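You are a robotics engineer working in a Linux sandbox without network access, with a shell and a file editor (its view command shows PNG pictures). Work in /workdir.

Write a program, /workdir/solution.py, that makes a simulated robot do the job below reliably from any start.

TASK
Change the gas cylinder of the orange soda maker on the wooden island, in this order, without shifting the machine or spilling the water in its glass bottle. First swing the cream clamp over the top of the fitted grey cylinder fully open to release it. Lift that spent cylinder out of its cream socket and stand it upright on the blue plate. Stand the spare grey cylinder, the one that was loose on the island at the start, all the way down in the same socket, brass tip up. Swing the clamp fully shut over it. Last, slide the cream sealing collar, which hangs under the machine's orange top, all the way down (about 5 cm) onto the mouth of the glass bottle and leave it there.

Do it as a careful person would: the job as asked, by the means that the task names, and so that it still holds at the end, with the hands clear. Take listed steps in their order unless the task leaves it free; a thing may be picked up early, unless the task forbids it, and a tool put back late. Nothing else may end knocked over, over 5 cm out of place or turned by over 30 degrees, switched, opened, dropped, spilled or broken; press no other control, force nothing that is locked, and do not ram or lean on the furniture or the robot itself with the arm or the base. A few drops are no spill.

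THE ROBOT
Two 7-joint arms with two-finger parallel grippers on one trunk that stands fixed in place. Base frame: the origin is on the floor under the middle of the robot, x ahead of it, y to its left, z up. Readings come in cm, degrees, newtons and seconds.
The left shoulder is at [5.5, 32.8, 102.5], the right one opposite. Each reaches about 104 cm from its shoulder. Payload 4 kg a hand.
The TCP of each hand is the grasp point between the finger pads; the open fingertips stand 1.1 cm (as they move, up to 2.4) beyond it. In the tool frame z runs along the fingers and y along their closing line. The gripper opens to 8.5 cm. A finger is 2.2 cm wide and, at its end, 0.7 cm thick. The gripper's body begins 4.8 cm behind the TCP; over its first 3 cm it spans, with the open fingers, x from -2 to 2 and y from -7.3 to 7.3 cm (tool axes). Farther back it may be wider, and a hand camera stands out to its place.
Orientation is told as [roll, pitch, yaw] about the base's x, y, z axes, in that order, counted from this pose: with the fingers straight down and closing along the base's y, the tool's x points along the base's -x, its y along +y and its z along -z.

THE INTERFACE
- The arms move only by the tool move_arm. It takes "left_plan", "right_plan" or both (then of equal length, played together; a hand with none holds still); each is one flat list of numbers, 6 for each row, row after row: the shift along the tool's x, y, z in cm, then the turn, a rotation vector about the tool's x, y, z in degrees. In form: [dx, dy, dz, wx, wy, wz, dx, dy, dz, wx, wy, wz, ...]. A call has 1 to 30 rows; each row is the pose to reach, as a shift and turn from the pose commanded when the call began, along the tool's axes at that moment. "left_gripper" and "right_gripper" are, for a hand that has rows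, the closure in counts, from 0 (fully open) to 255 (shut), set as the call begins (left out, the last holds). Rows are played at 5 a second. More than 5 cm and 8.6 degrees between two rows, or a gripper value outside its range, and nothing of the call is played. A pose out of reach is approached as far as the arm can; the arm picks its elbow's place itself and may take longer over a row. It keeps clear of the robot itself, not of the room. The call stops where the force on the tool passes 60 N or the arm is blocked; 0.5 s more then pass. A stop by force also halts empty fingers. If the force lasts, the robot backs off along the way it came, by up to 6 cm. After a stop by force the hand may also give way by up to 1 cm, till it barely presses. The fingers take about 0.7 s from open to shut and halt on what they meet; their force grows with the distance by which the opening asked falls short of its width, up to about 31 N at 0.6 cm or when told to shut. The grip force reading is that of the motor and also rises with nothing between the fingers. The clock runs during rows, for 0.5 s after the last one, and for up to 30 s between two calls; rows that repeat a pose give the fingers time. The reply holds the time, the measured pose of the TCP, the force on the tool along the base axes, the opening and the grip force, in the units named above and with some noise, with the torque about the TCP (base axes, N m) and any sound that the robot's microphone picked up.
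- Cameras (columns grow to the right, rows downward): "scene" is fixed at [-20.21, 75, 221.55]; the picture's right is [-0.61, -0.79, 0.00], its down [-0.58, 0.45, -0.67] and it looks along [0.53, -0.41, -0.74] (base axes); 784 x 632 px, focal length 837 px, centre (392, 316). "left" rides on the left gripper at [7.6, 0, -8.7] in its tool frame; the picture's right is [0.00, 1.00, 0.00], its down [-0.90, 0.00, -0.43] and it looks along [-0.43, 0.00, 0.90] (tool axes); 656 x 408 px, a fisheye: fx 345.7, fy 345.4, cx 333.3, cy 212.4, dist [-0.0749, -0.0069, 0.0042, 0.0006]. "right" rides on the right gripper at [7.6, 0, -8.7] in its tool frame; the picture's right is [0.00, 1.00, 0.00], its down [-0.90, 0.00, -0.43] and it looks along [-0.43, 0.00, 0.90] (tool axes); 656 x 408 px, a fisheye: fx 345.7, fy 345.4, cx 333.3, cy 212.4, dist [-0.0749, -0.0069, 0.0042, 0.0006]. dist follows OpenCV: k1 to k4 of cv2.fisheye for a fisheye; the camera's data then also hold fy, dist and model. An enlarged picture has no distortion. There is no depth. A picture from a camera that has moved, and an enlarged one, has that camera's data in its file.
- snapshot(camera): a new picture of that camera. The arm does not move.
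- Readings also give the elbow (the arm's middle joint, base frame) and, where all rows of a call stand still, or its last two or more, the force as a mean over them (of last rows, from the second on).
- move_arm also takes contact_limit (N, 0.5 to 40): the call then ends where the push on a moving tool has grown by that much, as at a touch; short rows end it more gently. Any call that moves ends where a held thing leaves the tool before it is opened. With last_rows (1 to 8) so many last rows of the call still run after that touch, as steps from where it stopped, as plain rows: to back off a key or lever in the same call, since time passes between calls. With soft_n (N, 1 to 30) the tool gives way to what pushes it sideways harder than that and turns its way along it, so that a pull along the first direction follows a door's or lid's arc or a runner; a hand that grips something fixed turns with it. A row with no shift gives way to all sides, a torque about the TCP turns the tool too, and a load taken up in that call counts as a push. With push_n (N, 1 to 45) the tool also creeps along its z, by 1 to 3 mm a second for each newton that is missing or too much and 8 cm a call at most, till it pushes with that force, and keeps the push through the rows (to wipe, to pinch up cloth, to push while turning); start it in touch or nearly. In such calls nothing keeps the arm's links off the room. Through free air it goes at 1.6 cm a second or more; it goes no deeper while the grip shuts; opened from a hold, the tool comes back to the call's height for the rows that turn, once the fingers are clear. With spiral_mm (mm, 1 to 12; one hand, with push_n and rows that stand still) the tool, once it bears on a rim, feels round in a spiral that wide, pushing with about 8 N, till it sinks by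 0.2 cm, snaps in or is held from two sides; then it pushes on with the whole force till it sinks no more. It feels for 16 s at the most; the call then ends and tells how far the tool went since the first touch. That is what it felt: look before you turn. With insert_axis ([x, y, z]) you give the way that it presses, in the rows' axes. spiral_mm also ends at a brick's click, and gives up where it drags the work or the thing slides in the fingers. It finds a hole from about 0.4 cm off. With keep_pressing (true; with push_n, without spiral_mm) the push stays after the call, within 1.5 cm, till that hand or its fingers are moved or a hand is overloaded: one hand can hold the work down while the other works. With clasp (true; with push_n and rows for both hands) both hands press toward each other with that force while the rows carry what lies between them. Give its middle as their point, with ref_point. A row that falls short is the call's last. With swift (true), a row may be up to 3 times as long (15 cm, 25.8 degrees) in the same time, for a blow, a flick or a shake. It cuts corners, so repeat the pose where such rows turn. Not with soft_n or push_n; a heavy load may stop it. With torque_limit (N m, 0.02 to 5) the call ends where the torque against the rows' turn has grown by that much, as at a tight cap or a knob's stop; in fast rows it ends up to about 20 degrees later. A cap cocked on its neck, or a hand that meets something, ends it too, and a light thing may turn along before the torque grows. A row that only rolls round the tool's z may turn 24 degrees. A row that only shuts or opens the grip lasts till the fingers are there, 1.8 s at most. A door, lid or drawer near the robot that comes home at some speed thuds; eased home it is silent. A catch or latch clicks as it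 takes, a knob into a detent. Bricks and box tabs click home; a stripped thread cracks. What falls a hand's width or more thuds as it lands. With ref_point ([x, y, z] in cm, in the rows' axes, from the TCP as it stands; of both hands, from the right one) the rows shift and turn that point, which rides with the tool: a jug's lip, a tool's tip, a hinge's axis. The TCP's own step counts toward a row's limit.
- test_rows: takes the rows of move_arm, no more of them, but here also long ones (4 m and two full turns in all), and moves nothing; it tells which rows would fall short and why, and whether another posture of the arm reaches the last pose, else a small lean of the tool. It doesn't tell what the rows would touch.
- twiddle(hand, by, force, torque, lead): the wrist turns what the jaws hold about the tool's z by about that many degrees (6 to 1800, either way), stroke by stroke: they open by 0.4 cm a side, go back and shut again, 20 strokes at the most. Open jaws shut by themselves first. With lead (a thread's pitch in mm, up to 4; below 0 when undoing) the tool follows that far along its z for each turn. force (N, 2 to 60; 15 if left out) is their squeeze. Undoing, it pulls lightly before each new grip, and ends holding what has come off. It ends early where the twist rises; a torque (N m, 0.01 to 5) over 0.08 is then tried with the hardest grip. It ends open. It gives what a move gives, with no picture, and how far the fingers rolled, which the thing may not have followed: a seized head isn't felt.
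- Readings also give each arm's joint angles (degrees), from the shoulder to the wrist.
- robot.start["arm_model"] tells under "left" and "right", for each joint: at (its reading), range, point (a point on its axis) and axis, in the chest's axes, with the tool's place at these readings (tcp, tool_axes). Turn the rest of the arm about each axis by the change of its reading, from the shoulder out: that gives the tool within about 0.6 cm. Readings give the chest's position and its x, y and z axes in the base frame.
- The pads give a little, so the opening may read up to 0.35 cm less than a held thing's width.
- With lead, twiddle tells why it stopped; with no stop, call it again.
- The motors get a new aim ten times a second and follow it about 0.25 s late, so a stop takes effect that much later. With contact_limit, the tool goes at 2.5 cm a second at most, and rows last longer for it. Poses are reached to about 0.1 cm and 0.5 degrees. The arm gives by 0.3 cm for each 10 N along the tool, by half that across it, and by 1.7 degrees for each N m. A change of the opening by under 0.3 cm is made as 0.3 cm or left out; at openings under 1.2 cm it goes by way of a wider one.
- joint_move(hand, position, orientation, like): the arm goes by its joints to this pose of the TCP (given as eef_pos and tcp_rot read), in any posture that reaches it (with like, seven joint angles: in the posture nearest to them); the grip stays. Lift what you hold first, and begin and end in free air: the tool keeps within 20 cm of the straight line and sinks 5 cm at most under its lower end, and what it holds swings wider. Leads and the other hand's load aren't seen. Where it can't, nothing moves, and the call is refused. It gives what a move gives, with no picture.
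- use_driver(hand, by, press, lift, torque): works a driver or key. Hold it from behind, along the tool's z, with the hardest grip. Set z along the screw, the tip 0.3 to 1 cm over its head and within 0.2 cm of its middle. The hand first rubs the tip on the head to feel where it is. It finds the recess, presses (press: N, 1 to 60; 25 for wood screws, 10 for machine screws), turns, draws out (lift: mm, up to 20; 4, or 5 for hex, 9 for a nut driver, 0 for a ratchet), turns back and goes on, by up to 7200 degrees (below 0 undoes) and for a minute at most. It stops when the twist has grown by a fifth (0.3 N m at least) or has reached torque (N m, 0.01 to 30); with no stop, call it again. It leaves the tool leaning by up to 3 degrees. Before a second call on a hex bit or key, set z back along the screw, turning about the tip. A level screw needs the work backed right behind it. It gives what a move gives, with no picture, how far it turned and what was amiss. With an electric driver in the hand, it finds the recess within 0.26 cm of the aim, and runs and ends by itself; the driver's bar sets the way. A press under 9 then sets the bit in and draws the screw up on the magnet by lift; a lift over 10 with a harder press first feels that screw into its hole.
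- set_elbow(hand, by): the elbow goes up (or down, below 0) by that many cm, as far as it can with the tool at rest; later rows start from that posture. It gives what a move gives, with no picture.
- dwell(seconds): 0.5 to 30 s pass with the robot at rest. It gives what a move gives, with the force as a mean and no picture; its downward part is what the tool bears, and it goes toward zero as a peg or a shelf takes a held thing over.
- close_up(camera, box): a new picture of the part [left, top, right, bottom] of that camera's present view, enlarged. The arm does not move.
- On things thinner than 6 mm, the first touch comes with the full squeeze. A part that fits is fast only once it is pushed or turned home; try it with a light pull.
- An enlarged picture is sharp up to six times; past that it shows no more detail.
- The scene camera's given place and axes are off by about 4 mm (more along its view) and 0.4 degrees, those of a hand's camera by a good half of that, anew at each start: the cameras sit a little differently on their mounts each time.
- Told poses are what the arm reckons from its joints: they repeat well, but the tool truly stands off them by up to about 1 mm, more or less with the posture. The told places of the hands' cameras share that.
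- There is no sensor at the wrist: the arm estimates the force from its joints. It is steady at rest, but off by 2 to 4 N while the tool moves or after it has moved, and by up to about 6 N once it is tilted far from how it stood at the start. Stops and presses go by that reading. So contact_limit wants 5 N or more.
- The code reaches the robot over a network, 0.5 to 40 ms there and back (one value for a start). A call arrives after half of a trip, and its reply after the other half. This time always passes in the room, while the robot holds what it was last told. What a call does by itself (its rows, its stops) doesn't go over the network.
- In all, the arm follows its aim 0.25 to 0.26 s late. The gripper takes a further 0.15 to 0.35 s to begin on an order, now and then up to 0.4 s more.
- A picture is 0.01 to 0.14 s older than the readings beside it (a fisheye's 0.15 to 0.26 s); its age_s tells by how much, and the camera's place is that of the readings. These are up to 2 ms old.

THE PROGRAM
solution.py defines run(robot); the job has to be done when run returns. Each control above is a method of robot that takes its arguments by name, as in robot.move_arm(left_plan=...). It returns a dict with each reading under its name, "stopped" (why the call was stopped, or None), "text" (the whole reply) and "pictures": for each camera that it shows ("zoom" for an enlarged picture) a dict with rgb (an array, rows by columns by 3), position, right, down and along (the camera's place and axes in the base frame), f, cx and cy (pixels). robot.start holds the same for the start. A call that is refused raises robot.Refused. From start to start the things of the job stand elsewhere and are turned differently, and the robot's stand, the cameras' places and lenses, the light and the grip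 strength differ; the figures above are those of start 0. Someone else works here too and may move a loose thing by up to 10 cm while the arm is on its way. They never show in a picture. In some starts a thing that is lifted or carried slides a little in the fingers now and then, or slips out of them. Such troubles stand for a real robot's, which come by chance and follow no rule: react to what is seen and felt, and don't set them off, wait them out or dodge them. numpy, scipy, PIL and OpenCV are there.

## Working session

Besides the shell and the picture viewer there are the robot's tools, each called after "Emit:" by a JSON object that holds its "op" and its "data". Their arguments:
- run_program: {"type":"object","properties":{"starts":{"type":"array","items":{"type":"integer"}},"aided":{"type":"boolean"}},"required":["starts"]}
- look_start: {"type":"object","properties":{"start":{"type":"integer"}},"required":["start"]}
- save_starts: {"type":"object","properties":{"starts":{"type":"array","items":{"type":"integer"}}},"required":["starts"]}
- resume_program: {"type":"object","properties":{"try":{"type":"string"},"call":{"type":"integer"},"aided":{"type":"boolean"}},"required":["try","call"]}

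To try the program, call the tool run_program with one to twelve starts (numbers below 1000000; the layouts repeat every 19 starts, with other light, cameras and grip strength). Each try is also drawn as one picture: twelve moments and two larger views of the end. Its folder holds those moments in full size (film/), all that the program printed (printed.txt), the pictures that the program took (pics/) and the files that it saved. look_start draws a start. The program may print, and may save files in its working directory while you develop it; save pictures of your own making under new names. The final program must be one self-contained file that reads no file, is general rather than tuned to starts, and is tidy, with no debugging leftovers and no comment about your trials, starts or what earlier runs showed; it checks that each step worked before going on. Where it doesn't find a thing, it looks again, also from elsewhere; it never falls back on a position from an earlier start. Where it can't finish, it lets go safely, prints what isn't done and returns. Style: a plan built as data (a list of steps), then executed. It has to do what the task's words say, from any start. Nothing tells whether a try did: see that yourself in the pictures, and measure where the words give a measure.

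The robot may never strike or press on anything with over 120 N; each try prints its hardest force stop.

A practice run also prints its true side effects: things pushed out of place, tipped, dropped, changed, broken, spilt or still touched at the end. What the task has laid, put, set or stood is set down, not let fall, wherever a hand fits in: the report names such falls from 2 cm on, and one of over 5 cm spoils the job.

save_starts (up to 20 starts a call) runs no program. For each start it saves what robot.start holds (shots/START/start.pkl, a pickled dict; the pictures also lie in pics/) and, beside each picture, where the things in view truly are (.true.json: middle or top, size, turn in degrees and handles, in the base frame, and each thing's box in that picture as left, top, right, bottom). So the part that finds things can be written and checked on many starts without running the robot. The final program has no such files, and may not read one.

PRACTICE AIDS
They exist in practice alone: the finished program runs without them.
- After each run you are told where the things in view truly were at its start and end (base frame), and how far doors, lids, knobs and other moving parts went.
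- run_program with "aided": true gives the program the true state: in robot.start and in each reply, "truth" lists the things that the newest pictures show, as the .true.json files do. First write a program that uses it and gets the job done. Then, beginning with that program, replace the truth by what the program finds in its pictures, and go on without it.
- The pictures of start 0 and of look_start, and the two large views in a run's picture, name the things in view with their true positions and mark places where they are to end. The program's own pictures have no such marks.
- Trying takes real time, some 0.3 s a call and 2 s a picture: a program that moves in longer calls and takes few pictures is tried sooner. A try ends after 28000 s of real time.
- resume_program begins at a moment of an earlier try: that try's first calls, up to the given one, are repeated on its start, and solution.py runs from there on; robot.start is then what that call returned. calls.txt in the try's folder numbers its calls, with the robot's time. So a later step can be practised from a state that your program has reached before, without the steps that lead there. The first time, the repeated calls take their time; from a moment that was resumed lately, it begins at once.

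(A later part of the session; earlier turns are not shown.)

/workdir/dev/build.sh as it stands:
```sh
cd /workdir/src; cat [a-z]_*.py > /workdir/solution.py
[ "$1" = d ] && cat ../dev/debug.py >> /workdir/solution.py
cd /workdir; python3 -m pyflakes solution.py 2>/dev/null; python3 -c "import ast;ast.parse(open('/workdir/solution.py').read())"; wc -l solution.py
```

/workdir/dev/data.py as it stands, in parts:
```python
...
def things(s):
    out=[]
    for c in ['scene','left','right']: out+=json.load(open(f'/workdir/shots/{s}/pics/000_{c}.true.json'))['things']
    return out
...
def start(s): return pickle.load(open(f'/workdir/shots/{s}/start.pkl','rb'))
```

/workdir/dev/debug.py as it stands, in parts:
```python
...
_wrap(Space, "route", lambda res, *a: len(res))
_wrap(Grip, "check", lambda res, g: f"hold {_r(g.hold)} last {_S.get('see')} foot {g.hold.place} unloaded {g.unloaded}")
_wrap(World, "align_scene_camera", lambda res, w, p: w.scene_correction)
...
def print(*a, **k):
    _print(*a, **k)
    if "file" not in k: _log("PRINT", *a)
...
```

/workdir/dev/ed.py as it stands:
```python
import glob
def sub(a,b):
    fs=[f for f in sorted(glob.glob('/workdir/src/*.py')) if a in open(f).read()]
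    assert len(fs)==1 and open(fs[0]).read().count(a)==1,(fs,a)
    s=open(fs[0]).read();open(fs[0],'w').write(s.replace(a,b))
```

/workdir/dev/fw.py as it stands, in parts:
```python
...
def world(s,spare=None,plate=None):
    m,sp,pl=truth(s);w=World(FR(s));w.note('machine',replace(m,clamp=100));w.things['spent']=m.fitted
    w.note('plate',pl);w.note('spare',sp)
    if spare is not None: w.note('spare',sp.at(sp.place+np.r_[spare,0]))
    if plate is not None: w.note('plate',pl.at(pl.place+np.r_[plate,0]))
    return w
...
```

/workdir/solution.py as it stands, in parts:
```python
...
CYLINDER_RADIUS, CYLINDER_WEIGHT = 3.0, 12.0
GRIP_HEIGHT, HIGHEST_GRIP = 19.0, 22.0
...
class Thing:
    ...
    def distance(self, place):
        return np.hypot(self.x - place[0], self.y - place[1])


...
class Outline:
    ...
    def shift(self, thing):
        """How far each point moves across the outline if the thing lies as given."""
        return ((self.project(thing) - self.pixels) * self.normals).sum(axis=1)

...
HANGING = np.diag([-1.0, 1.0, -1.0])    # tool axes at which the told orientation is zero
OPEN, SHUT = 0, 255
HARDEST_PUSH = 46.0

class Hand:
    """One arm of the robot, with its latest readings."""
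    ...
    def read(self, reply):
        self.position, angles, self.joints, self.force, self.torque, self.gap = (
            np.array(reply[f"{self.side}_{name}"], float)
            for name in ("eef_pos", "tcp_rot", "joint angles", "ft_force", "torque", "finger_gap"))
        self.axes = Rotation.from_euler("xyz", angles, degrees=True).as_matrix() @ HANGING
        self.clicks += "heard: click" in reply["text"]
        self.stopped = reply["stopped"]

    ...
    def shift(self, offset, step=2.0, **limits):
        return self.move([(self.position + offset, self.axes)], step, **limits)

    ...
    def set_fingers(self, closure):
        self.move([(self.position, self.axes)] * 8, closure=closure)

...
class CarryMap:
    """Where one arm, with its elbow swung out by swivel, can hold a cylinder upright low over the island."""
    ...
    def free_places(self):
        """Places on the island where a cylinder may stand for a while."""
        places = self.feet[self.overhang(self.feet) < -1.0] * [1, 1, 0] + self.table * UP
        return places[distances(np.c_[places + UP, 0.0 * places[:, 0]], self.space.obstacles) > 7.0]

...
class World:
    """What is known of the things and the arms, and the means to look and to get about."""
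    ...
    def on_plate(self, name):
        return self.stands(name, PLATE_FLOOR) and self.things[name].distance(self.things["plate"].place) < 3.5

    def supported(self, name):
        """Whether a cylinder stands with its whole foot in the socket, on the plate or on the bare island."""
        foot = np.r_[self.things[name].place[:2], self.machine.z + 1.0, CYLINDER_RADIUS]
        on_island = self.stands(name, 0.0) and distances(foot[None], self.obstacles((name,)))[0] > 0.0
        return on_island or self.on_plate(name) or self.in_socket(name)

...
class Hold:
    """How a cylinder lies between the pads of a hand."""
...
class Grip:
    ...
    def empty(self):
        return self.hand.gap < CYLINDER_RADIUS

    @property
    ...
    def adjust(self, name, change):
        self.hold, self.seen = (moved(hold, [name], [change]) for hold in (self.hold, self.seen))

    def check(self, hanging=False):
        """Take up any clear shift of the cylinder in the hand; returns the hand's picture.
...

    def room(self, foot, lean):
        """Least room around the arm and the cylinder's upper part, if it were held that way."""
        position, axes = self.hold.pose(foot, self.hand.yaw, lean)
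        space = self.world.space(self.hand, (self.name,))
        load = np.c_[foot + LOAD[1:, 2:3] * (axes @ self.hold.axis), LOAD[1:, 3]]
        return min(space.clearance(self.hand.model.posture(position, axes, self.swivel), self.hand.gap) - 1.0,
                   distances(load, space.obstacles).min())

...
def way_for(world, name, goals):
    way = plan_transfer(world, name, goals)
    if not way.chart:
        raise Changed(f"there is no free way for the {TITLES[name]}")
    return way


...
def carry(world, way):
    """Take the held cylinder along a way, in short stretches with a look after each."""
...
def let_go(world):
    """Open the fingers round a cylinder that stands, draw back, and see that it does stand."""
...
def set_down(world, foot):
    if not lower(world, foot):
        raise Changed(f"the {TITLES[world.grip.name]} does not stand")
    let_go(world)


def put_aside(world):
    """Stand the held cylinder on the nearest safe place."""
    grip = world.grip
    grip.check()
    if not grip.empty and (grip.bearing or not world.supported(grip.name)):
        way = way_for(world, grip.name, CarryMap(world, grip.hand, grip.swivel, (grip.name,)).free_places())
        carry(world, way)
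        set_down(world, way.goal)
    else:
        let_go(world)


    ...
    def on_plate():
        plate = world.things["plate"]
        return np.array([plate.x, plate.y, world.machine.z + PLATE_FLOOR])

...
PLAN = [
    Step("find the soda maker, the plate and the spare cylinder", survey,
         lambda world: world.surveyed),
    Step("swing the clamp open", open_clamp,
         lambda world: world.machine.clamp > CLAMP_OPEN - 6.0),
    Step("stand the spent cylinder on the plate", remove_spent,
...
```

```bash
cd /workdir; cat > /tmp/e6.py <<'EOF'
import sys; sys.path.insert(0,'/workdir/dev')
from ed import sub
sub('''if found.merit > best.merit + 20],''','''if found.merit > best.merit + Hold.LEAST_HITS],''')
EOF
python3 /tmp/e6.py; sh dev/build.sh; cd dev; (python3 t14.py 0 > /tmp/a0.txt 2>&1 &); python3 t14.py 1 > /tmp/a1.txt 2>&1; sleep 15; cat /tmp/a0.txt /tmp/a1.txt | grep -v first | cut -c1-130; cd ..; cat > dev/slip.py <<'EOF'


# ======== development: the fingers are slackened for a moment while a cylinder is carried, to practise the recovery
_L = {"w": None, "left": {}}
_wi = World.__init__
def _winit(w, robot):
    _wi(w, robot); _L["w"] = w
    rng = np.random.default_rng(int(robot.start["pictures"]["scene"]["rgb"].sum()))
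    _L["left"] = {"spent": ("machine", rng.uniform(1, 11), 1), "spare": ("machine", rng.uniform(0.3, 9), -1)}
    if rng.uniform() < 0.3: _L["left"]["spent"] = ("plate", rng.uniform(4, 14), -1)
    print("SLIP PLAN", _L["left"])
World.__init__ = _winit
_mv = Hand.move
def _move(h, poses, step=2.0, closure=None, **k):
    w = _L["w"]; poses = list(poses)
    if w and w.grip and w.grip.hand is h and step == 0.9 and w.grip.name in _L["left"]:
        ref, dist, sense = _L["left"][w.grip.name]
        ds = [w.things[ref].distance(p) for p, a in poses]
        hit = [i for i, d in enumerate(ds) if sense * (d - dist) > 0]
        if hit and (w.grip.name == "spent" or "spent" not in _L["left"]):
            i = min(hit[0], len(poses) - 1); del _L["left"][w.grip.name]
            if i and not _mv(h, poses[:i], step, **k): return False
            print("SLIP", w.grip.name, ref, round(ds[i], 1), w.grip.hold.place)
            _mv(h, poses[i:] + poses[-1:] * 6, step, 66, **k); stopped = h.stopped
            if h.gap < 6.0 or w.grip.bearing: _mv(h, [(h.position, h.axes)] * 3, closure=66)
            _mv(h, [(h.position, h.axes)] * 6, closure=SHUT); h.stopped = stopped
            return not stopped
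    return _mv(h, poses, step, closure, **k)
Hand.move = _move
EOF
sh dev/build.sh d; cat dev/slip.py >> solution.py
```

```text
1666 solution.py
023_start117 103 height 1.66 h20.67 t0.0 d0.06 a-0.03 98/16
023_start117 276 height 1.59 h20.59 t0.0 d0.16 a-0.05 102/7
023_start132 176 height 1.83 h20.44 t0.0 d-0.15 a0.02 108/11
023_start132 215 height 0.87 h19.51 t0.0 d-0.24 a0.03 99/17
023_start139 128 height 0.3 h19.13 t0.0 d0.13 a0.00 109/6
024_start160 122 height 0.54 h19.49 t0.0 d-0.00 a-0.16 98/15
024_start166 231 height 0.35 h19.23 t0.0 d0.18 a0.40 108/6
025_start160 318 height 0.4 h19.37 t0.0 d0.08 a-0.16 106/7
025_start171 188 height 0.37 h19.28 t0.0 d0.02 a-0.02 96/16
checks 284 not exact 3 unconvincing 0
023_start130 117 height 0.39 h19.12 t0.0 d0.13 a-0.05 100/11
024_start153 112 height 0.45 h19.48 t0.0 d-0.05 a0.35 102/9
024_start163 263 height 0.47 h19.26 t0.0 d0.08 a0.19 103/10
025_start184 374 height 0.55 h19.45 t0.0 d-0.02 a0.09 96/17
checks 277 not exact 11 unconvincing 0
1731 solution.py
```

Emit:
{"op": "run_program", "data": {"starts": [181,190,192,194], "aided": true}}

```text
start 181: the program ran to its end; ended at 135 s after 105 calls; force stops 0; side effects: soda cylinder is still touched; picture: runs/029_start181/film.png
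truly, at the start (base frame, cm): soda maker cylinder clamp middle [75.5, 15.2, 123.7], turned to -0.0 degrees (shut 0.0, open 100.0); soda gas cylinder middle [75.5, 15.5, 107.8], turned 0.0 degrees; side plate middle [34.9, 33.2, 92.1], turned 118.0 degrees; soda gas cylinder middle [74.1, -10.0, 106.0], turned 67.0 degrees; soda maker cylinder bay top [75.5, 15.5, 92.8], turned -180.0 degrees; soda maker sealing head middle [75.5, 28.7, 117.4], slid to 0.06 (shut 0.0, open 5.3); soda maker middle [75.5, 22.5, 107.7], turned -180.0 degrees; soda maker gas button middle [75.5, 26.7, 124.8], slid to -0.0 (shut 0.0, open 0.3); soda carafe middle [75.5, 27.7, 101.9], turned -135.0 degrees
truly, at the end (base frame, cm): soda maker cylinder clamp middle [75.5, 19.3, 128.7], turned to 100.0 degrees (shut 0.0, open 100.0); soda gas cylinder middle [75.6, 15.5, 111.8], turned 0.0 degrees; side plate middle [34.9, 33.2, 92.1], turned 118.0 degrees; soda gas cylinder middle [74.1, -10.0, 106.0], turned 67.0 degrees; soda maker cylinder bay top [75.5, 15.5, 92.8], turned -180.0 degrees; soda maker sealing head middle [75.5, 28.7, 117.4], slid to 0.05 (shut 0.0, open 5.3); soda maker middle [75.5, 22.5, 107.7], turned -180.0 degrees; soda maker gas button middle [75.5, 26.7, 124.8], slid to -0.0 (shut 0.0, open 0.3); soda carafe middle [75.5, 27.7, 101.9], turned -135.0 degrees
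truly, parts that move: soda maker cylinder clamp turns from 0 (shut) to 100 (open) degrees: -0 at the start, -0 to 100 on the way, 100 at the end; soda maker sealing head slides from 0 (shut) to 53 (open) mm: 0.6 at the start, 0.5 to 0.6 on the way, 0.5 at the end; soda maker gas button slides from 0 (shut) to 3 (open) mm: -0 at the start, -0 to -0 on the way, -0 at the end
SLIP PLAN {'spent': ('machine', 7.392758158271757, 1), 'spare': ('machine', 7.227137413601845, -1)}
Done: find the soda maker, the plate and the spare cylinder.
Done: swing the clamp open.
Stopping: <lambda>() got an unexpected keyword argument 'hanging'.
Could not set the cylinder down: <lambda>() got an unexpected keyword argument 'hanging'.
Not done: stand the spent cylinder on the plate; stand the spare cylinder in the socket; swing the clamp shut; slide the collar down onto the bottle; take the hands clear.
calls 105 t 134.8

start 190: the program ran to its end; ended at 117 s after 91 calls; force stops 0; side effects: soda cylinder is still touched; picture: runs/029_start190/film.png
truly, at the start (base frame, cm): soda maker cylinder clamp middle [83.2, 28.3, 123.7], turned to -0.0 degrees (shut 0.0, open 100.0); soda gas cylinder middle [83.2, 28.6, 107.8], turned 0.0 degrees; side plate middle [40.4, 32.0, 92.1], turned 9.0 degrees; soda gas cylinder middle [75.7, 2.4, 106.0], turned -161.0 degrees; soda maker cylinder bay top [83.2, 28.6, 92.8], turned -180.0 degrees; soda maker sealing head middle [83.2, 41.8, 117.4], slid to 0.06 (shut 0.0, open 5.3)
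truly, at the end (base frame, cm): soda maker cylinder clamp middle [83.2, 32.3, 128.7], turned to 100.0 degrees (shut 0.0, open 100.0); soda gas cylinder middle [83.4, 28.6, 111.7], turned -1.0 degrees; side plate middle [40.4, 32.0, 92.1], turned 9.0 degrees; soda gas cylinder middle [75.7, 2.4, 106.0], turned -161.0 degrees; soda maker cylinder bay top [83.2, 28.6, 92.8], turned -180.0 degrees; soda maker sealing head middle [83.2, 41.8, 117.4], slid to 0.05 (shut 0.0, open 5.3); soda maker middle [83.2, 35.5, 107.7], turned -180.0 degrees; soda maker gas button middle [83.2, 39.8, 124.8], slid to -0.0 (shut 0.0, open 0.3); soda carafe middle [83.2, 40.8, 101.9], turned -135.0 degrees
truly, parts that move: soda maker cylinder clamp turns from 0 (shut) to 100 (open) degrees: -0 at the start, -0 to 100 on the way, 100 at the end; soda maker sealing head slides from 0 (shut) to 53 (open) mm: 0.6 at the start, 0.5 to 0.6 on the way, 0.5 at the end; soda maker gas button slides from 0 (shut) to 3 (open) mm: -0 at the start, -0 to -0 on the way, -0 at the end
SLIP PLAN {'spent': ('machine', 3.567837505505195, 1), 'spare': ('machine', 0.5949333290611889, -1)}
Done: find the soda maker, the plate and the spare cylinder.
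Done: swing the clamp open.
Stopping: <lambda>() got an unexpected keyword argument 'hanging'.
Could not set the cylinder down: <lambda>() got an unexpected keyword argument 'hanging'.
Not done: stand the spent cylinder on the plate; stand the spare cylinder in the socket; swing the clamp shut; slide the collar down onto the bottle; take the hands clear.
calls 91 t 116.6

start 192: the program ran to its end; ended at 144 s after 107 calls; force stops 0; side effects: soda cylinder is still touched; picture: runs/029_start192/film.png
truly, at the start (base frame, cm): soda maker cylinder clamp middle [64.2, -25.1, 123.7], turned to -0.0 degrees (shut 0.0, open 100.0); soda gas cylinder middle [64.4, -24.9, 107.8], turned -45.0 degrees; side plate middle [57.7, 22.8, 92.1], turned -97.0 degrees; soda gas cylinder middle [49.1, -52.4, 106.0], turned 132.0 degrees; soda maker cylinder bay top [64.4, -24.9, 92.8], turned 135.0 degrees; soda maker sealing head middle [73.7, -15.6, 117.4], slid to 0.06 (shut 0.0, open 5.3); soda maker middle [69.3, -20.0, 107.7], turned 135.0 degrees; soda maker gas button middle [72.3, -17.0, 124.8], slid to -0.0 (shut 0.0, open 0.3); soda carafe middle [73.0, -16.3, 101.9], turned 180.0 degrees
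truly, at the end (base frame, cm): soda maker cylinder clamp middle [67.0, -22.3, 128.7], turned to 100.0 degrees (shut 0.0, open 100.0); soda gas cylinder middle [64.5, -25.0, 111.7], turned -45.0 degrees; side plate middle [57.7, 22.8, 92.1], turned -97.0 degrees; soda gas cylinder middle [49.1, -52.4, 106.0], turned 132.0 degrees; soda maker cylinder bay top [64.4, -24.9, 92.8], turned 135.0 degrees; soda maker sealing head middle [73.7, -15.6, 117.4], slid to 0.05 (shut 0.0, open 5.3); soda maker middle [69.3, -20.0, 107.7], turned 135.0 degrees; soda maker gas button middle [72.3, -17.0, 124.8], slid to -0.0 (shut 0.0, open 0.3); soda carafe middle [73.0, -16.3, 101.9], turned -180.0 degrees
truly, parts that move: soda maker cylinder clamp turns from 0 (shut) to 100 (open) degrees: -0 at the start, -0 to 100 on the way, 100 at the end; soda maker sealing head slides from 0 (shut) to 53 (open) mm: 0.6 at the start, 0.5 to 0.6 on the way, 0.5 at the end; soda maker gas button slides from 0 (shut) to 3 (open) mm: -0 at the start, -0 to -0 on the way, -0 at the end
SLIP PLAN {'spent': ('machine', 5.410471737337915, 1), 'spare': ('machine', 2.7755004312904257, -1)}
Done: find the soda maker, the plate and the spare cylinder.
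Done: swing the clamp open.
Stopping: <lambda>() got an unexpected keyword argument 'hanging'.
Could not set the cylinder down: <lambda>() got an unexpected keyword argument 'hanging'.
Not done: stand the spent cylinder on the plate; stand the spare cylinder in the socket; swing the clamp shut; slide the collar down onto the bottle; take the hands clear.
calls 107 t 143.8

start 194: the program ran to its end; ended at 157 s after 136 calls; force stops 0; side effects: soda cylinder is still touched; picture: runs/029_start194/film.png
truly, at the start (base frame, cm): soda maker cylinder clamp middle [54.1, -23.8, 123.7], turned to -0.0 degrees (shut 0.0, open 100.0); soda gas cylinder middle [54.3, -23.6, 107.8], turned -45.0 degrees; side plate middle [58.6, 17.4, 92.1], turned -159.0 degrees; soda gas cylinder middle [46.3, -40.7, 106.0], turned -67.0 degrees; soda maker cylinder bay top [54.3, -23.6, 92.8], turned 135.0 degrees; soda maker sealing head middle [63.6, -14.3, 117.4], slid to 0.06 (shut 0.0, open 5.3); soda maker middle [59.2, -18.7, 107.7], turned 135.0 degrees; soda maker gas button middle [62.2, -15.7, 124.8], slid to -0.0 (shut 0.0, open 0.3); soda carafe middle [62.9, -15.0, 101.9], turned 180.0 degrees
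truly, at the end (base frame, cm): soda maker cylinder clamp middle [56.9, -21.0, 128.7], turned to 100.0 degrees (shut 0.0, open 100.0); soda gas cylinder middle [54.3, -23.9, 111.7], turned -45.0 degrees; side plate middle [58.6, 17.4, 92.1], turned -159.0 degrees; soda gas cylinder middle [46.3, -40.7, 106.0], turned -67.0 degrees; soda maker cylinder bay top [54.3, -23.6, 92.8], turned 135.0 degrees; soda maker sealing head middle [63.6, -14.3, 117.4], slid to 0.05 (shut 0.0, open 5.3); soda maker middle [59.2, -18.7, 107.7], turned 135.0 degrees; soda maker gas button middle [62.2, -15.7, 124.8], slid to -0.0 (shut 0.0, open 0.3); soda carafe middle [62.9, -15.0, 101.9], turned -180.0 degrees
truly, parts that move: soda maker cylinder clamp turns from 0 (shut) to 100 (open) degrees: -0 at the start, -0 to 100 on the way, 100 at the end; soda maker sealing head slides from 0 (shut) to 53 (open) mm: 0.6 at the start, 0.5 to 0.6 on the way, 0.5 at the end; soda maker gas button slides from 0 (shut) to 3 (open) mm: -0 at the start, -0 to -0 on the way, -0 at the end
SLIP PLAN {'spent': ('machine', 2.671297827027687, 1), 'spare': ('machine', 2.6692209222490515, -1)}
Done: find the soda maker, the plate and the spare cylinder.
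Done: swing the clamp open.
Stopping: <lambda>() got an unexpected keyword argument 'hanging'.
Could not set the cylinder down: <lambda>() got an unexpected keyword argument 'hanging'.
Not done: stand the spent cylinder on the plate; stand the spare cylinder in the socket; swing the clamp shut; slide the collar down onto the bottle; take the hands clear.
calls 136 t 157.4
```

```bash
cd /workdir; sed -i 's/_wrap(Grip, "check", lambda res, g: /_wrap(Grip, "check", lambda res, g, **k: /' dev/debug.py; grep -n '"check"' dev/debug.py | cut -c1-90; sh dev/build.sh d; cat dev/slip.py >> solution.py; tail -5 solution.py
```

```text
51:_wrap(Grip, "check", lambda res, g, **k: f"hold {_r(g.hold)} last {_S.get('see')} foot 
1731 solution.py
            if h.gap < 6.0 or w.grip.bearing: _mv(h, [(h.position, h.axes)] * 3, closure=66)
            _mv(h, [(h.position, h.axes)] * 6, closure=SHUT); h.stopped = stopped
            return not stopped
    return _mv(h, poses, step, closure, **k)
Hand.move = _move
```

Emit:
{"op": "run_program", "data": {"starts": [181,190,192,194], "aided": true}}

```text
start 181: the program ran to its end; ended at 754 s after 643 calls; force stops 0; side effects: none; picture: runs/030_start181/film.png
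truly, at the start (base frame, cm): soda maker cylinder clamp middle [75.5, 15.2, 123.7], turned to -0.0 degrees (shut 0.0, open 100.0); soda gas cylinder middle [75.5, 15.5, 107.8], turned 0.0 degrees; side plate middle [34.9, 33.2, 92.1], turned 118.0 degrees; soda gas cylinder middle [74.1, -10.0, 106.0], turned 67.0 degrees; soda maker cylinder bay top [75.5, 15.5, 92.8], turned -180.0 degrees; soda maker sealing head middle [75.5, 28.7, 117.4], slid to 0.06 (shut 0.0, open 5.3); soda maker middle [75.5, 22.5, 107.7], turned -180.0 degrees; soda maker gas button middle [75.5, 26.7, 124.8], slid to -0.0 (shut 0.0, open 0.3); soda carafe middle [75.5, 27.7, 101.9], turned -135.0 degrees
truly, at the end (base frame, cm): soda maker cylinder clamp middle [75.5, 19.1, 128.7], turned to 100.0 degrees (shut 0.0, open 100.0); soda gas cylinder middle [34.8, 33.7, 106.5], turned 3.0 degrees; side plate middle [34.9, 33.2, 92.1], turned 118.0 degrees; soda gas cylinder middle [73.9, -10.1, 94.0], turned -2.0 degrees; soda maker cylinder bay top [75.6, 15.4, 92.8], turned -180.0 degrees; soda maker sealing head middle [75.5, 28.5, 117.4], slid to 0.04 (shut 0.0, open 5.3); soda maker gas button middle [75.5, 26.6, 124.8], slid to -0.0 (shut 0.0, open 0.3)
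truly, parts that move: soda maker cylinder clamp turns from 0 (shut) to 100 (open) degrees: -0 at the start, -0 to 100 on the way, 100 at the end; soda maker sealing head slides from 0 (shut) to 53 (open) mm: 0.6 at the start, 0.4 to 0.6 on the way, 0.4 at the end; soda maker gas button slides from 0 (shut) to 3 (open) mm: -0 at the start, -0 to -0 on the way, -0 at the end
SLIP PLAN {'spent': ('machine', 10.574285189942174, 1), 'spare': ('machine', 7.627698583264648, -1)}
Done: find the soda maker, the plate and the spare cylinder.
Done: swing the clamp open.
SLIP spent machine 11.0 [67.62  8.97 95.66]
Trying again to stand the spent cylinder on the plate: the spent cylinder slipped or touched something.
Done: stand the spent cylinder on the plate.
SLIP spare machine 6.9 [75.7   7.73 96.88]
Trying again to stand the spare cylinder in the socket: the spare cylinder slipped or touched something.
Trying again to stand the spare cylinder in the socket: the spare cylinder slipped or touched something.
Trying again to stand the spare cylinder in the socket: the spare cylinder slipped or touched something.
Trying again to stand the spare cylinder in the socket: the spare cylinder had to be sought from elsewhere and the spare cylinder stands elsewhere now.
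Trying again to stand the spare cylinder in the socket: the spare cylinder had to be sought from elsewhere.
Trying again to stand the spare cylinder in the socket: the spare cylinder had to be sought from elsewhere.
Trying again to stand the spare cylinder in the socket: the spare cylinder had to be sought from elsewhere.
Trying again to stand the spare cylinder in the socket: the spare cylinder had to be sought from elsewhere.
Trying again to stand the spare cylinder in the socket: the spare cylinder had to be sought from elsewhere.
Trying again to stand the spare cylinder in the socket: the spare cylinder had to be sought from elsewhere.
Stopping: 10 attempts failed.
Not done: stand the spare cylinder in the socket; swing the clamp shut; slide the collar down onto the bottle; take the hands clear.
calls 643 t 754.3

start 190: the program ran to its end; ended at 518 s after 430 calls; force stops 0; side effects: none; picture: runs/030_start190/film.png
truly, at the start (base frame, cm): soda maker cylinder clamp middle [83.2, 28.3, 123.7], turned to -0.0 degrees (shut 0.0, open 100.0); soda gas cylinder middle [83.2, 28.6, 107.8], turned 0.0 degrees; side plate middle [40.4, 32.0, 92.1], turned 9.0 degrees; soda gas cylinder middle [75.7, 2.4, 106.0], turned -161.0 degrees; soda maker cylinder bay top [83.2, 28.6, 92.8], turned -180.0 degrees; soda maker sealing head middle [83.2, 41.8, 117.4], slid to 0.06 (shut 0.0, open 5.3)
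truly, at the end (base frame, cm): soda maker cylinder clamp middle [83.2, 28.3, 123.7], turned to -0.0 degrees (shut 0.0, open 100.0); soda gas cylinder middle [40.7, 32.3, 106.5], turned -15.0 degrees; side plate middle [40.4, 32.0, 92.1], turned 9.0 degrees; soda gas cylinder middle [83.3, 28.5, 107.8], turned -144.0 degrees; soda maker cylinder bay top [83.2, 28.6, 92.8], turned 180.0 degrees; soda maker sealing head middle [83.2, 41.8, 112.1], slid to 5.3 (shut 0.0, open 5.3); soda maker gas button middle [83.2, 39.8, 124.8], slid to -0.0 (shut 0.0, open 0.3)
truly, parts that move: soda maker cylinder clamp turns from 0 (shut) to 100 (open) degrees: -0 at the start, -0 to 100 on the way, -0 at the end; soda maker sealing head slides from 0 (shut) to 53 (open) mm: 0.6 at the start, 0.4 to 53 on the way, 53 at the end; soda maker gas button slides from 0 (shut) to 3 (open) mm: -0 at the start, -0 to -0 on the way, -0 at the end
SLIP PLAN {'spent': ('machine', 3.567837505505195, 1), 'spare': ('machine', 0.5949333290611889, -1)}
Done: find the soda maker, the plate and the spare cylinder.
Done: swing the clamp open.
SLIP spent machine 4.2 [81.01 26.78 96.78]
Trying again to stand the spent cylinder on the plate: the spent cylinder slipped or touched something.
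Done: stand the spent cylinder on the plate.
SLIP spare machine 0.4 [83.49 27.65 96.91]
Trying again to stand the spare cylinder in the socket: the spare cylinder slipped or touched something.
Done: stand the spare cylinder in the socket.
Done: swing the clamp shut.
Done: slide the collar down onto the bottle.
Done: take the hands clear.
calls 430 t 517.7

start 192: the program ran to its end; ended at 605 s after 476 calls; force stops 0; side effects: none; picture: runs/030_start192/film.png
truly, at the start (base frame, cm): soda maker cylinder clamp middle [64.2, -25.1, 123.7], turned to -0.0 degrees (shut 0.0, open 100.0); soda gas cylinder middle [64.4, -24.9, 107.8], turned -45.0 degrees; side plate middle [57.7, 22.8, 92.1], turned -97.0 degrees; soda gas cylinder middle [49.1, -52.4, 106.0], turned 132.0 degrees; soda maker cylinder bay top [64.4, -24.9, 92.8], turned 135.0 degrees; soda maker sealing head middle [73.7, -15.6, 117.4], slid to 0.06 (shut 0.0, open 5.3); soda maker middle [69.3, -20.0, 107.7], turned 135.0 degrees; soda maker gas button middle [72.3, -17.0, 124.8], slid to -0.0 (shut 0.0, open 0.3); soda carafe middle [73.0, -16.3, 101.9], turned 180.0 degrees
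truly, at the end (base frame, cm): soda maker cylinder clamp middle [64.1, -25.2, 123.7], turned to -0.0 degrees (shut 0.0, open 100.0); soda gas cylinder middle [57.9, 22.9, 106.5], turned -19.0 degrees; side plate middle [57.7, 22.8, 92.1], turned -97.0 degrees; soda gas cylinder middle [64.3, -25.1, 107.8], turned 133.0 degrees; soda maker cylinder bay top [64.3, -25.0, 92.8], turned 135.0 degrees; soda maker sealing head middle [73.6, -15.7, 112.1], slid to 5.3 (shut 0.0, open 5.3); soda maker gas button middle [72.2, -17.1, 124.8], slid to -0.0 (shut 0.0, open 0.3)
truly, parts that move: soda maker cylinder clamp turns from 0 (shut) to 100 (open) degrees: -0 at the start, -0 to 100 on the way, -0 at the end; soda maker sealing head slides from 0 (shut) to 53 (open) mm: 0.6 at the start, 0.4 to 53 on the way, 53 at the end; soda maker gas button slides from 0 (shut) to 3 (open) mm: -0 at the start, -0 to -0 on the way, -0 at the end
SLIP PLAN {'spent': ('machine', 8.340910191220289, 1), 'spare': ('machine', 4.348261062230745, -1)}
Done: find the soda maker, the plate and the spare cylinder.
Done: swing the clamp open.
SLIP spent machine 8.7 [ 57.17 -22.09  96.85]
Trying again to stand the spent cylinder on the plate: the spent cylinder slipped or touched something.
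Done: stand the spent cylinder on the plate.
SLIP spare machine 3.5 [ 61.65 -27.83  96.79]
Trying again to stand the spare cylinder in the socket: the spare cylinder slipped or touched something.
Done: stand the spare cylinder in the socket.
Done: swing the clamp shut.
Done: slide the collar down onto the bottle.
Done: take the hands clear.
calls 476 t 604.9

start 194: the program ran to its end; ended at 584 s after 494 calls; force stops 0; side effects: none; picture: runs/030_start194/film.png
truly, at the start (base frame, cm): soda maker cylinder clamp middle [54.1, -23.8, 123.7], turned to -0.0 degrees (shut 0.0, open 100.0); soda gas cylinder middle [54.3, -23.6, 107.8], turned -45.0 degrees; side plate middle [58.6, 17.4, 92.1], turned -159.0 degrees; soda gas cylinder middle [46.3, -40.7, 106.0], turned -67.0 degrees; soda maker cylinder bay top [54.3, -23.6, 92.8], turned 135.0 degrees; soda maker sealing head middle [63.6, -14.3, 117.4], slid to 0.06 (shut 0.0, open 5.3); soda maker middle [59.2, -18.7, 107.7], turned 135.0 degrees; soda maker gas button middle [62.2, -15.7, 124.8], slid to -0.0 (shut 0.0, open 0.3); soda carafe middle [62.9, -15.0, 101.9], turned 180.0 degrees
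truly, at the end (base frame, cm): soda maker cylinder clamp middle [54.0, -23.9, 123.7], turned to -0.0 degrees (shut 0.0, open 100.0); soda gas cylinder middle [58.3, 16.5, 106.5], turned -61.0 degrees; side plate middle [58.6, 17.4, 92.1], turned -159.0 degrees; soda gas cylinder middle [54.2, -23.6, 107.8], turned -73.0 degrees; soda maker cylinder bay top [54.2, -23.7, 92.8], turned 135.0 degrees; soda maker sealing head middle [63.5, -14.4, 112.1], slid to 5.3 (shut 0.0, open 5.3); soda maker gas button middle [62.1, -15.8, 124.8], slid to -0.0 (shut 0.0, open 0.3); soda maker middle [59.1, -18.8, 107.7], turned 135.0 degrees
truly, parts that move: soda maker cylinder clamp turns from 0 (shut) to 100 (open) degrees: -0 at the start, -0 to 100 on the way, -0 at the end; soda maker sealing head slides from 0 (shut) to 53 (open) mm: 0.6 at the start, 0.4 to 53 on the way, 53 at the end; soda maker gas button slides from 0 (shut) to 3 (open) mm: -0 at the start, -0 to -0 on the way, -0 at the end
SLIP PLAN {'spent': ('machine', 4.457667487643522, 1), 'spare': ('machine', 7.922642104162968, -1)}
Done: find the soda maker, the plate and the spare cylinder.
Done: swing the clamp open.
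SLIP spent machine 5.0 [ 50.79 -22.94  96.81]
Trying again to stand the spent cylinder on the plate: the spent cylinder slipped or touched something.
Done: stand the spent cylinder on the plate.
SLIP spare machine 7.5 [ 52.5  -31.25  96.81]
Trying again to stand the spare cylinder in the socket: the spare cylinder slipped or touched something.
Done: stand the spare cylinder in the socket.
Done: swing the clamp shut.
Done: slide the collar down onto the bottle.
Done: take the hands clear.
calls 494 t 584.2
```

```bash
cd /workdir; f=runs/030_start181/log.txt; n=$(grep -n "SLIP spare" $f | cut -d: -f1); sed -n "$((n-2)),$((n+95))p" $f | grep -v "snap scene\|find machine\|find plate\|find spent\|joint_move" | sed -E 's/ q \[[^]]*\]//; s/clamp [0-9.]+ //; s/plate\[[^]]*\] //; s/ collar.*//' | cut -c1-235 | head -64
```

```text
[259  341.1] move_arm r 4 {'contact_limit': 7.0} [75.71, 7.76, 116.51] [-66.5, 90.0, -180.0] F [2.3, -0.1, -12.2] gap 5.95 
[259  341.1] PRINT SLIP spare machine 6.9 [75.7   7.73 96.88]
[260  342.1] move_arm r 16 {'contact_limit': 7.0, 'right_gripper': 66} [75.63, 7.81, 117.42] [130.3, 89.3, 16.3] F [1.6, -3.0, 3.5] gap 6.37 ["stopped in row 2 (right hand): the force on the tool changed by as much as was asked; the co
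[261  344.2] move_arm r 6 {'right_gripper': 255} [75.63, 7.85, 117.51] [123.0, 89.2, 8.7] F [2.6, -3.0, 3.7] gap 5.76 
[262  345.2] dwell r   [75.63, 7.85, 117.51] [123.0, 89.2, 8.8] F [2.5, -3.1, 3.7] gap 5.76 
[263  345.2]   snap right cyl[34.8, 33.7, 106.5]/0 cyl[75.2, 6.8, 107.4]/5 bay[75.6, 15.3, 92.7]
[263  345.2]     check hold (25.07 6.06 -2.16 0.00) last (24.88 6.06 -2.07 0.11) 49/17 ref (19.44 -0.00 0.06 0.01) foot [76.17  8.34 92.59] unloaded 0.6 1.3s
[264  345.2] PRINT Trying again to stand the spare cylinder in the socket: the spare cylinder slipped or touched something.
[265  347.7] dwell r   [75.63, 7.85, 117.51] [123.2, 89.2, 8.9] F [2.5, -3.0, 3.7] gap 5.76 
[266  347.7]   snap right cyl[34.8, 33.7, 106.5]/0 cyl[75.2, 6.8, 107.4]/5 bay[75.6, 15.3, 92.7]
[266  347.7]     check hold (25.07 6.06 -2.16 0.00) last (24.88 6.06 -2.07 0.12) 50/17 ref (24.88 6.06 -2.07 0.01) foot [76.17  8.34 92.59] unloaded 0.6 0.0s
[266  347.7]     plan_transfer spare right sw 55.0 cost 12 [76.17  8.34 96.8 ] 66 > [75.73  2.95 92.71] 66 room 7.3 tq 31.0 final True 0.8s
[267  352.5] move_arm r 14  [76.31, 9.47, 119.73] [-7.5, 85.9, -121.5] F [1.1, -2.3, 1.0] gap 4.22 ['stopped in row 9 (right hand): the held thing left the tool; the commanded pose is now the measured one']
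[268  353.5] dwell r   [76.32, 9.42, 119.72] [-7.9, 85.8, -122.0] F [0.9, -2.5, 3.1] gap 4.22 
[269  353.5]   snap right cyl[34.8, 33.7, 106.5]/0 cyl[75.0, 7.4, 107.5]/3 bay[75.5, 15.3, 92.7]
[269  353.5]     check hold (28.89 6.06 -2.16 0.00) last (27.88 6.06 -2.07 0.01) 0/0 ref (24.88 6.06 -2.07 0.01) foot [75.57  8.44 91.  ] unloaded 0.6 0.4s
[270  353.5] PRINT Trying again to stand the spare cylinder in the socket: the spare cylinder slipped or touched something.
[271  355.1] dwell r   [76.32, 9.41, 119.73] [-7.7, 85.8, -121.7] F [0.9, -2.5, 3.3] gap 4.22 
[272  355.1]   snap right cyl[34.8, 33.7, 106.5]/0 cyl[75.0, 7.4, 107.5]/3 bay[75.6, 15.3, 92.7]
[272  355.1]     check hold (28.89 6.06 -2.16 0.00) last (28.70 6.06 -2.07 0.01) 0/0 ref (28.70 6.06 -2.07 0.01) foot [75.57  8.43 91.01] unloaded 0.6 0.1s
[272  355.1]     plan_transfer spare right sw 55.0 cost 12 [75.57  8.43 96.8 ] 66 > [75.73  2.95 92.71] 66 room 7.2 tq 30.6 final True 0.8s
[273  357.8] move_arm r 16  [76.45, 9.72, 121.07] [-4.8, 85.6, -118.9] F [3.6, -2.4, -0.5] gap 2.08 ['stopped in row 4 (right hand): the held thing left the tool; the commanded pose is now the measured one']
[274  358.8] dwell r   [76.46, 9.68, 121.05] [-6.2, 85.5, -120.2] F [3.5, -2.2, -0.4] gap 2.08 
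[275  358.8]   snap right cyl[34.8, 33.7, 106.5]/0 cyl[75.0, 7.3, 107.4]/4 bay[75.6, 15.3, 92.7]
[275  358.8]     check hold (30.23 6.06 -2.16 0.00) last (28.70 6.06 -2.07 0.01) 0/0 ref (28.70 6.06 -2.07 0.01) foot [75.69  8.58 91.  ] unloaded 0.6 0.1s
[276  358.8] PRINT Trying again to stand the spare cylinder in the socket: the spare cylinder slipped or touched something.
[277  360.1] dwell r   [76.46, 9.68, 121.05] [-6.2, 85.5, -120.2] F [3.4, -2.3, -0.5] gap 2.08 
[278  360.1]   snap right cyl[34.8, 33.7, 106.5]/0 cyl[75.0, 7.3, 107.4]/4 bay[75.6, 15.3, 92.7]
[278  360.1]     check hold (30.23 6.06 -2.16 0.00) last (30.04 6.06 -2.07 0.01) 0/0 ref (30.04 6.06 -2.07 0.01) foot [75.69  8.58 91.  ] unloaded 0.6 0.1s
[279  361.8] move_arm r 6 {'contact_limit': 8.0} [76.47, 10.56, 121.08] [-1.2, 84.1, -115.0] F [2.4, -1.6, 2.3] gap 2.08 
[280  365.5] move_arm r 8 {'right_gripper': 0} [76.58, 10.58, 121.02] [0.1, 84.1, -113.7] F [2.2, -0.6, 3.1] gap 8.51 
[281  368.2] move_arm r 11  [72.5, 1.57, 121.9] [-0.5, 84.2, -114.2] F [2.8, 0.2, -0.5] gap 8.51 
[282  369.2] dwell r   [72.54, 1.53, 121.89] [-0.2, 84.1, -114.0] F [2.9, 0.2, -0.5] gap 8.51 
[283  369.2]   snap right cyl[34.8, 33.7, 106.5]/0 cyl[73.9, -10.1, 94.0]/90 bay[75.6, 15.4, 92.8]
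[284  369.2]     seek Cylinder None 0.0s
[284  369.2]     find spare None 0.1s
[285  370.5] dwell r   [72.54, 1.53, 121.89] [-0.3, 84.1, -114.1] F [2.9, 0.2, -0.5] gap 8.51 
[286  370.5]   snap left cyl[34.8, 33.7, 106.5]/0 cyl[73.9, -10.1, 94.0]/90 bay[75.6, 15.4, 92.8]
[286  370.5]     seek Cylinder None 0.1s
[286  370.5]     find spare None 0.1s
[286  370.5]     route 2 0.0s
[287  371.4]     route 2 0.0s
[295  385.1] dwell r   [44.02, -40.0, 140.98] [0.2, 54.8, -169.7] F [0.4, -3.2, -0.2] gap 8.51 
[296  385.1]   snap left cyl[34.8, 33.7, 106.5]/0 cyl[73.9, -10.1, 94.0]/90 bay[75.6, 15.4, 92.8]
[297  386.1] dwell r   [44.01, -40.0, 140.98] [0.2, 54.8, -169.7] F [0.4, -3.1, -0.3] gap 8.51 
[298  386.1]   snap right cyl[34.8, 33.7, 106.5]/0 cyl[73.9, -10.1, 94.0]/90 bay[75.6, 15.4, 92.8]
[298  386.1]     seek Cylinder None 0.0s
[298  386.1]     find spare None 0.1s
[298  386.1]     seek Cylinder None 0.4s
[298  386.1]     route 2 0.0s
[300  389.2]     route 2 0.0s
[304  392.9] dwell r   [38.03, -51.93, 141.07] [0.2, 34.9, 165.1] F [0.0, 0.9, -0.8] gap 8.51 
[305  392.9]   snap left cyl[34.8, 33.7, 106.5]/0 cyl[73.9, -10.1, 94.0]/90 bay[75.6, 15.4, 92.8]
[306  393.9] dwell r   [38.03, -51.92, 141.07] [0.2, 34.9, 165.1] F [0.1, 0.9, -0.7] gap 8.51 
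[307  393.9]   snap right cyl[34.8, 33.7, 106.5]/0 cyl[73.9, -10.1, 94.0]/90 bay[75.6, 15.4, 92.8]
[307  393.9]     seek Cylinder None 0.1s
[307  393.9]     find spare None 0.2s
[307  393.9]     seek Cylinder None 0.8s
[307  393.9]     route 2 0.0s
[310  400.7]     route 2 0.0s
[315  408.2] dwell r   [51.93, -22.09, 140.99] [0.3, 44.9, -159.8] F [0.5, -1.1, 0.4] gap 8.51 
```

```bash
cd /workdir; grep -h -A9 "PRINT SLIP sp" runs/030_*/log.txt | grep "check hold" | awk 'NR%1==0' | cut -c1-140 | uniq -w 12 | head -20; cat > /tmp/e7.py <<'EOF'
import sys; sys.path.insert(0,'/workdir/dev')
from ed import sub
sub('''OPEN, SHUT = 0, 255
''','''OPEN, LOOSE, SHUT = 0, 66, 255          # closures; loose fingers just clear a cylinder
''')
sub('''        return self.hand.gap < CYLINDER_RADIUS
''','''        return self.hand.gap < 1.0
''')
sub('''    def room(self, foot, lean):
        """Least room around the arm and the cylinder's upper part''','''    def take_lower(self):
        """Slide the loosened fingers down a cylinder that has sunk onto something, and grip it again."""
        hand, before = self.hand, self.hand.position[2]
        hand.set_fingers(LOOSE)
        hand.shift((GRIP_HEIGHT - self.hold.height) * hand.axes @ self.hold.axis, 0.4, contact_limit=8.0)
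        hand.set_fingers(SHUT)
        self.adjust("height", hand.position[2] - before)
        self.check()

    def room(self, foot, lean):
        """Least room around the arm and the cylinder's upper part''')
sub('''    if not grip.empty and (grip.bearing or not world.supported(grip.name)):
        way = way_for(world, grip.name, CarryMap(world, grip.hand, grip.swivel, (grip.name,)).free_places())
        carry(world, way)
        set_down(world, way.goal)
    else:
        let_go(world)
''','''    if grip.empty or (not grip.bearing and world.supported(grip.name)):
        return let_go(world)
    if not grip.bearing and grip.hold.height > HIGHEST_GRIP:
        grip.take_lower()
    way = way_for(world, grip.name, CarryMap(world, grip.hand, grip.swivel, (grip.name,)).free_places())
    carry(world, way)
    set_down(world, way.goal)
''')
s=open('/workdir/dev/slip.py').read()
s=s.replace('''    _L["left"] = {"spent": ("machine", rng.uniform(1, 11), 1), "spare": ("machine", rng.uniform(0.3, 9), -1)}
    if rng.uniform() < 0.3: _L["left"]["spent"] = ("plate", rng.uniform(4, 14), -1)
''','''    _L["left"] = {"spent": [("machine", round(rng.uniform(6, 10), 1), 1), ("plate", round(rng.uniform(3, 13), 1), -1)],
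                  "spare": [("machine", round(rng.uniform(7, 10.5), 1), -1), ("machine", round(rng.uniform(0.3, 7), 1), -1)]}
''')
s=s.replace('''w.grip.name in _L["left"]:
        ref, dist, sense = _L["left"][w.grip.name]''','''_L["left"][w.grip.name] and w.grip.sound:
        ref, dist, sense = _L["left"][w.grip.name][0]''')
s=s.replace('''"spent" not in _L["left"]):''','''w.on_plate("spent")):''').replace('''del _L["left"][w.grip.name]''','''del _L["left"][w.grip.name][0]''')
open('/workdir/dev/slip.py','w').write(s)
EOF
python3 /tmp/e7.py; sh dev/build.sh d; cat dev/slip.py >> solution.py; python3 -c "import ast;ast.parse(open('/workdir/solution.py').read())"; tail -32 solution.py
```

```text
[111  143.5]     check hold (22.50 5.42 -1.72 0.00) last (22.32 5.42 -1.72 -0.01) 80/12 ref (18.85 -0.01 0.01 0.02) foot [67.47  9.3  92.48]
[263  345.2]     check hold (25.07 6.06 -2.16 0.00) last (24.88 6.06 -2.07 0.11) 49/17 ref (19.44 -0.00 0.06 0.01) foot [76.17  8.34 92.59] 
[ 94  123.6]     check hold (19.97 3.85 -1.74 0.00) last (19.73 3.85 -1.63 0.11) 70/32 ref (18.83 -0.00 0.11 0.08) foot [80.59 26.52 96.01] 
[279  343.4]     check hold (19.86 -0.02 0.01 0.00) last (19.63 -0.02 0.28 0.03) 71/36 ref (18.77 -0.02 0.11 0.05) foot [83.51 27.72 95.99] 
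[114  151.2]     check hold (23.26 2.50 -0.46 0.00) last (23.27 2.50 -0.51 0.10) 80/13 ref (18.99 0.30 -0.09 0.08) foot [ 56.92 -21.4   92.7
[278  359.9]     check hold (20.08 5.83 -1.76 0.00) last (20.09 5.83 -1.61 0.12) 96/3 ref (19.05 0.20 0.18 0.10) foot [ 62.4  -27.16  95.92]
[139  160.1]     check hold (20.09 4.79 -1.67 0.00) last (20.54 4.79 -1.49 0.37) 76/23 ref (19.50 -0.05 0.19 0.38) foot [ 50.71 -23.06  95.8
[294  346.8]     check hold (23.39 5.60 -1.66 0.00) last (23.49 5.60 -1.51 -0.32) 68/15 ref (19.12 0.13 0.17 -0.38) foot [ 52.95 -30.8   92.
1741 solution.py
    try: _run(_Robot(robot))
    except Exception: _log(_tb.format_exc()); _print(_tb.format_exc()[-600:])
    _print("calls", _S["n"], "t", _S["t"])


# ======== development: the fingers are slackened for a moment while a cylinder is carried, to practise the recovery
_L = {"w": None, "left": {}}
_wi = World.__init__
def _winit(w, robot):
    _wi(w, robot); _L["w"] = w
    rng = np.random.default_rng(int(robot.start["pictures"]["scene"]["rgb"].sum()))
    _L["left"] = {"spent": [("machine", round(rng.uniform(6, 10), 1), 1), ("plate", round(rng.uniform(3, 13), 1), -1)],
                  "spare": [("machine", round(rng.uniform(7, 10.5), 1), -1), ("machine", round(rng.uniform(0.3, 7), 1), -1)]}
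    print("SLIP PLAN", _L["left"])
World.__init__ = _winit
_mv = Hand.move
def _move(h, poses, step=2.0, closure=None, **k):
    w = _L["w"]; poses = list(poses)
    if w and w.grip and w.grip.hand is h and step == 0.9 and _L["left"][w.grip.name] and w.grip.sound:
        ref, dist, sense = _L["left"][w.grip.name][0]
        ds = [w.things[ref].distance(p) for p, a in poses]
        hit = [i for i, d in enumerate(ds) if sense * (d - dist) > 0]
        if hit and (w.grip.name == "spent" or w.on_plate("spent")):
            i = min(hit[0], len(poses) - 1); del _L["left"][w.grip.name][0]
            if i and not _mv(h, poses[:i], step, **k): return False
            print("SLIP", w.grip.name, ref, round(ds[i], 1), w.grip.hold.place)
            _mv(h, poses[i:] + poses[-1:] * 6, step, 66, **k); stopped = h.stopped
            if h.gap < 6.0 or w.grip.bearing: _mv(h, [(h.position, h.axes)] * 3, closure=66)
            _mv(h, [(h.position, h.axes)] * 6, closure=SHUT); h.stopped = stopped
            return not stopped
    return _mv(h, poses, step, closure, **k)
Hand.move = _move
```

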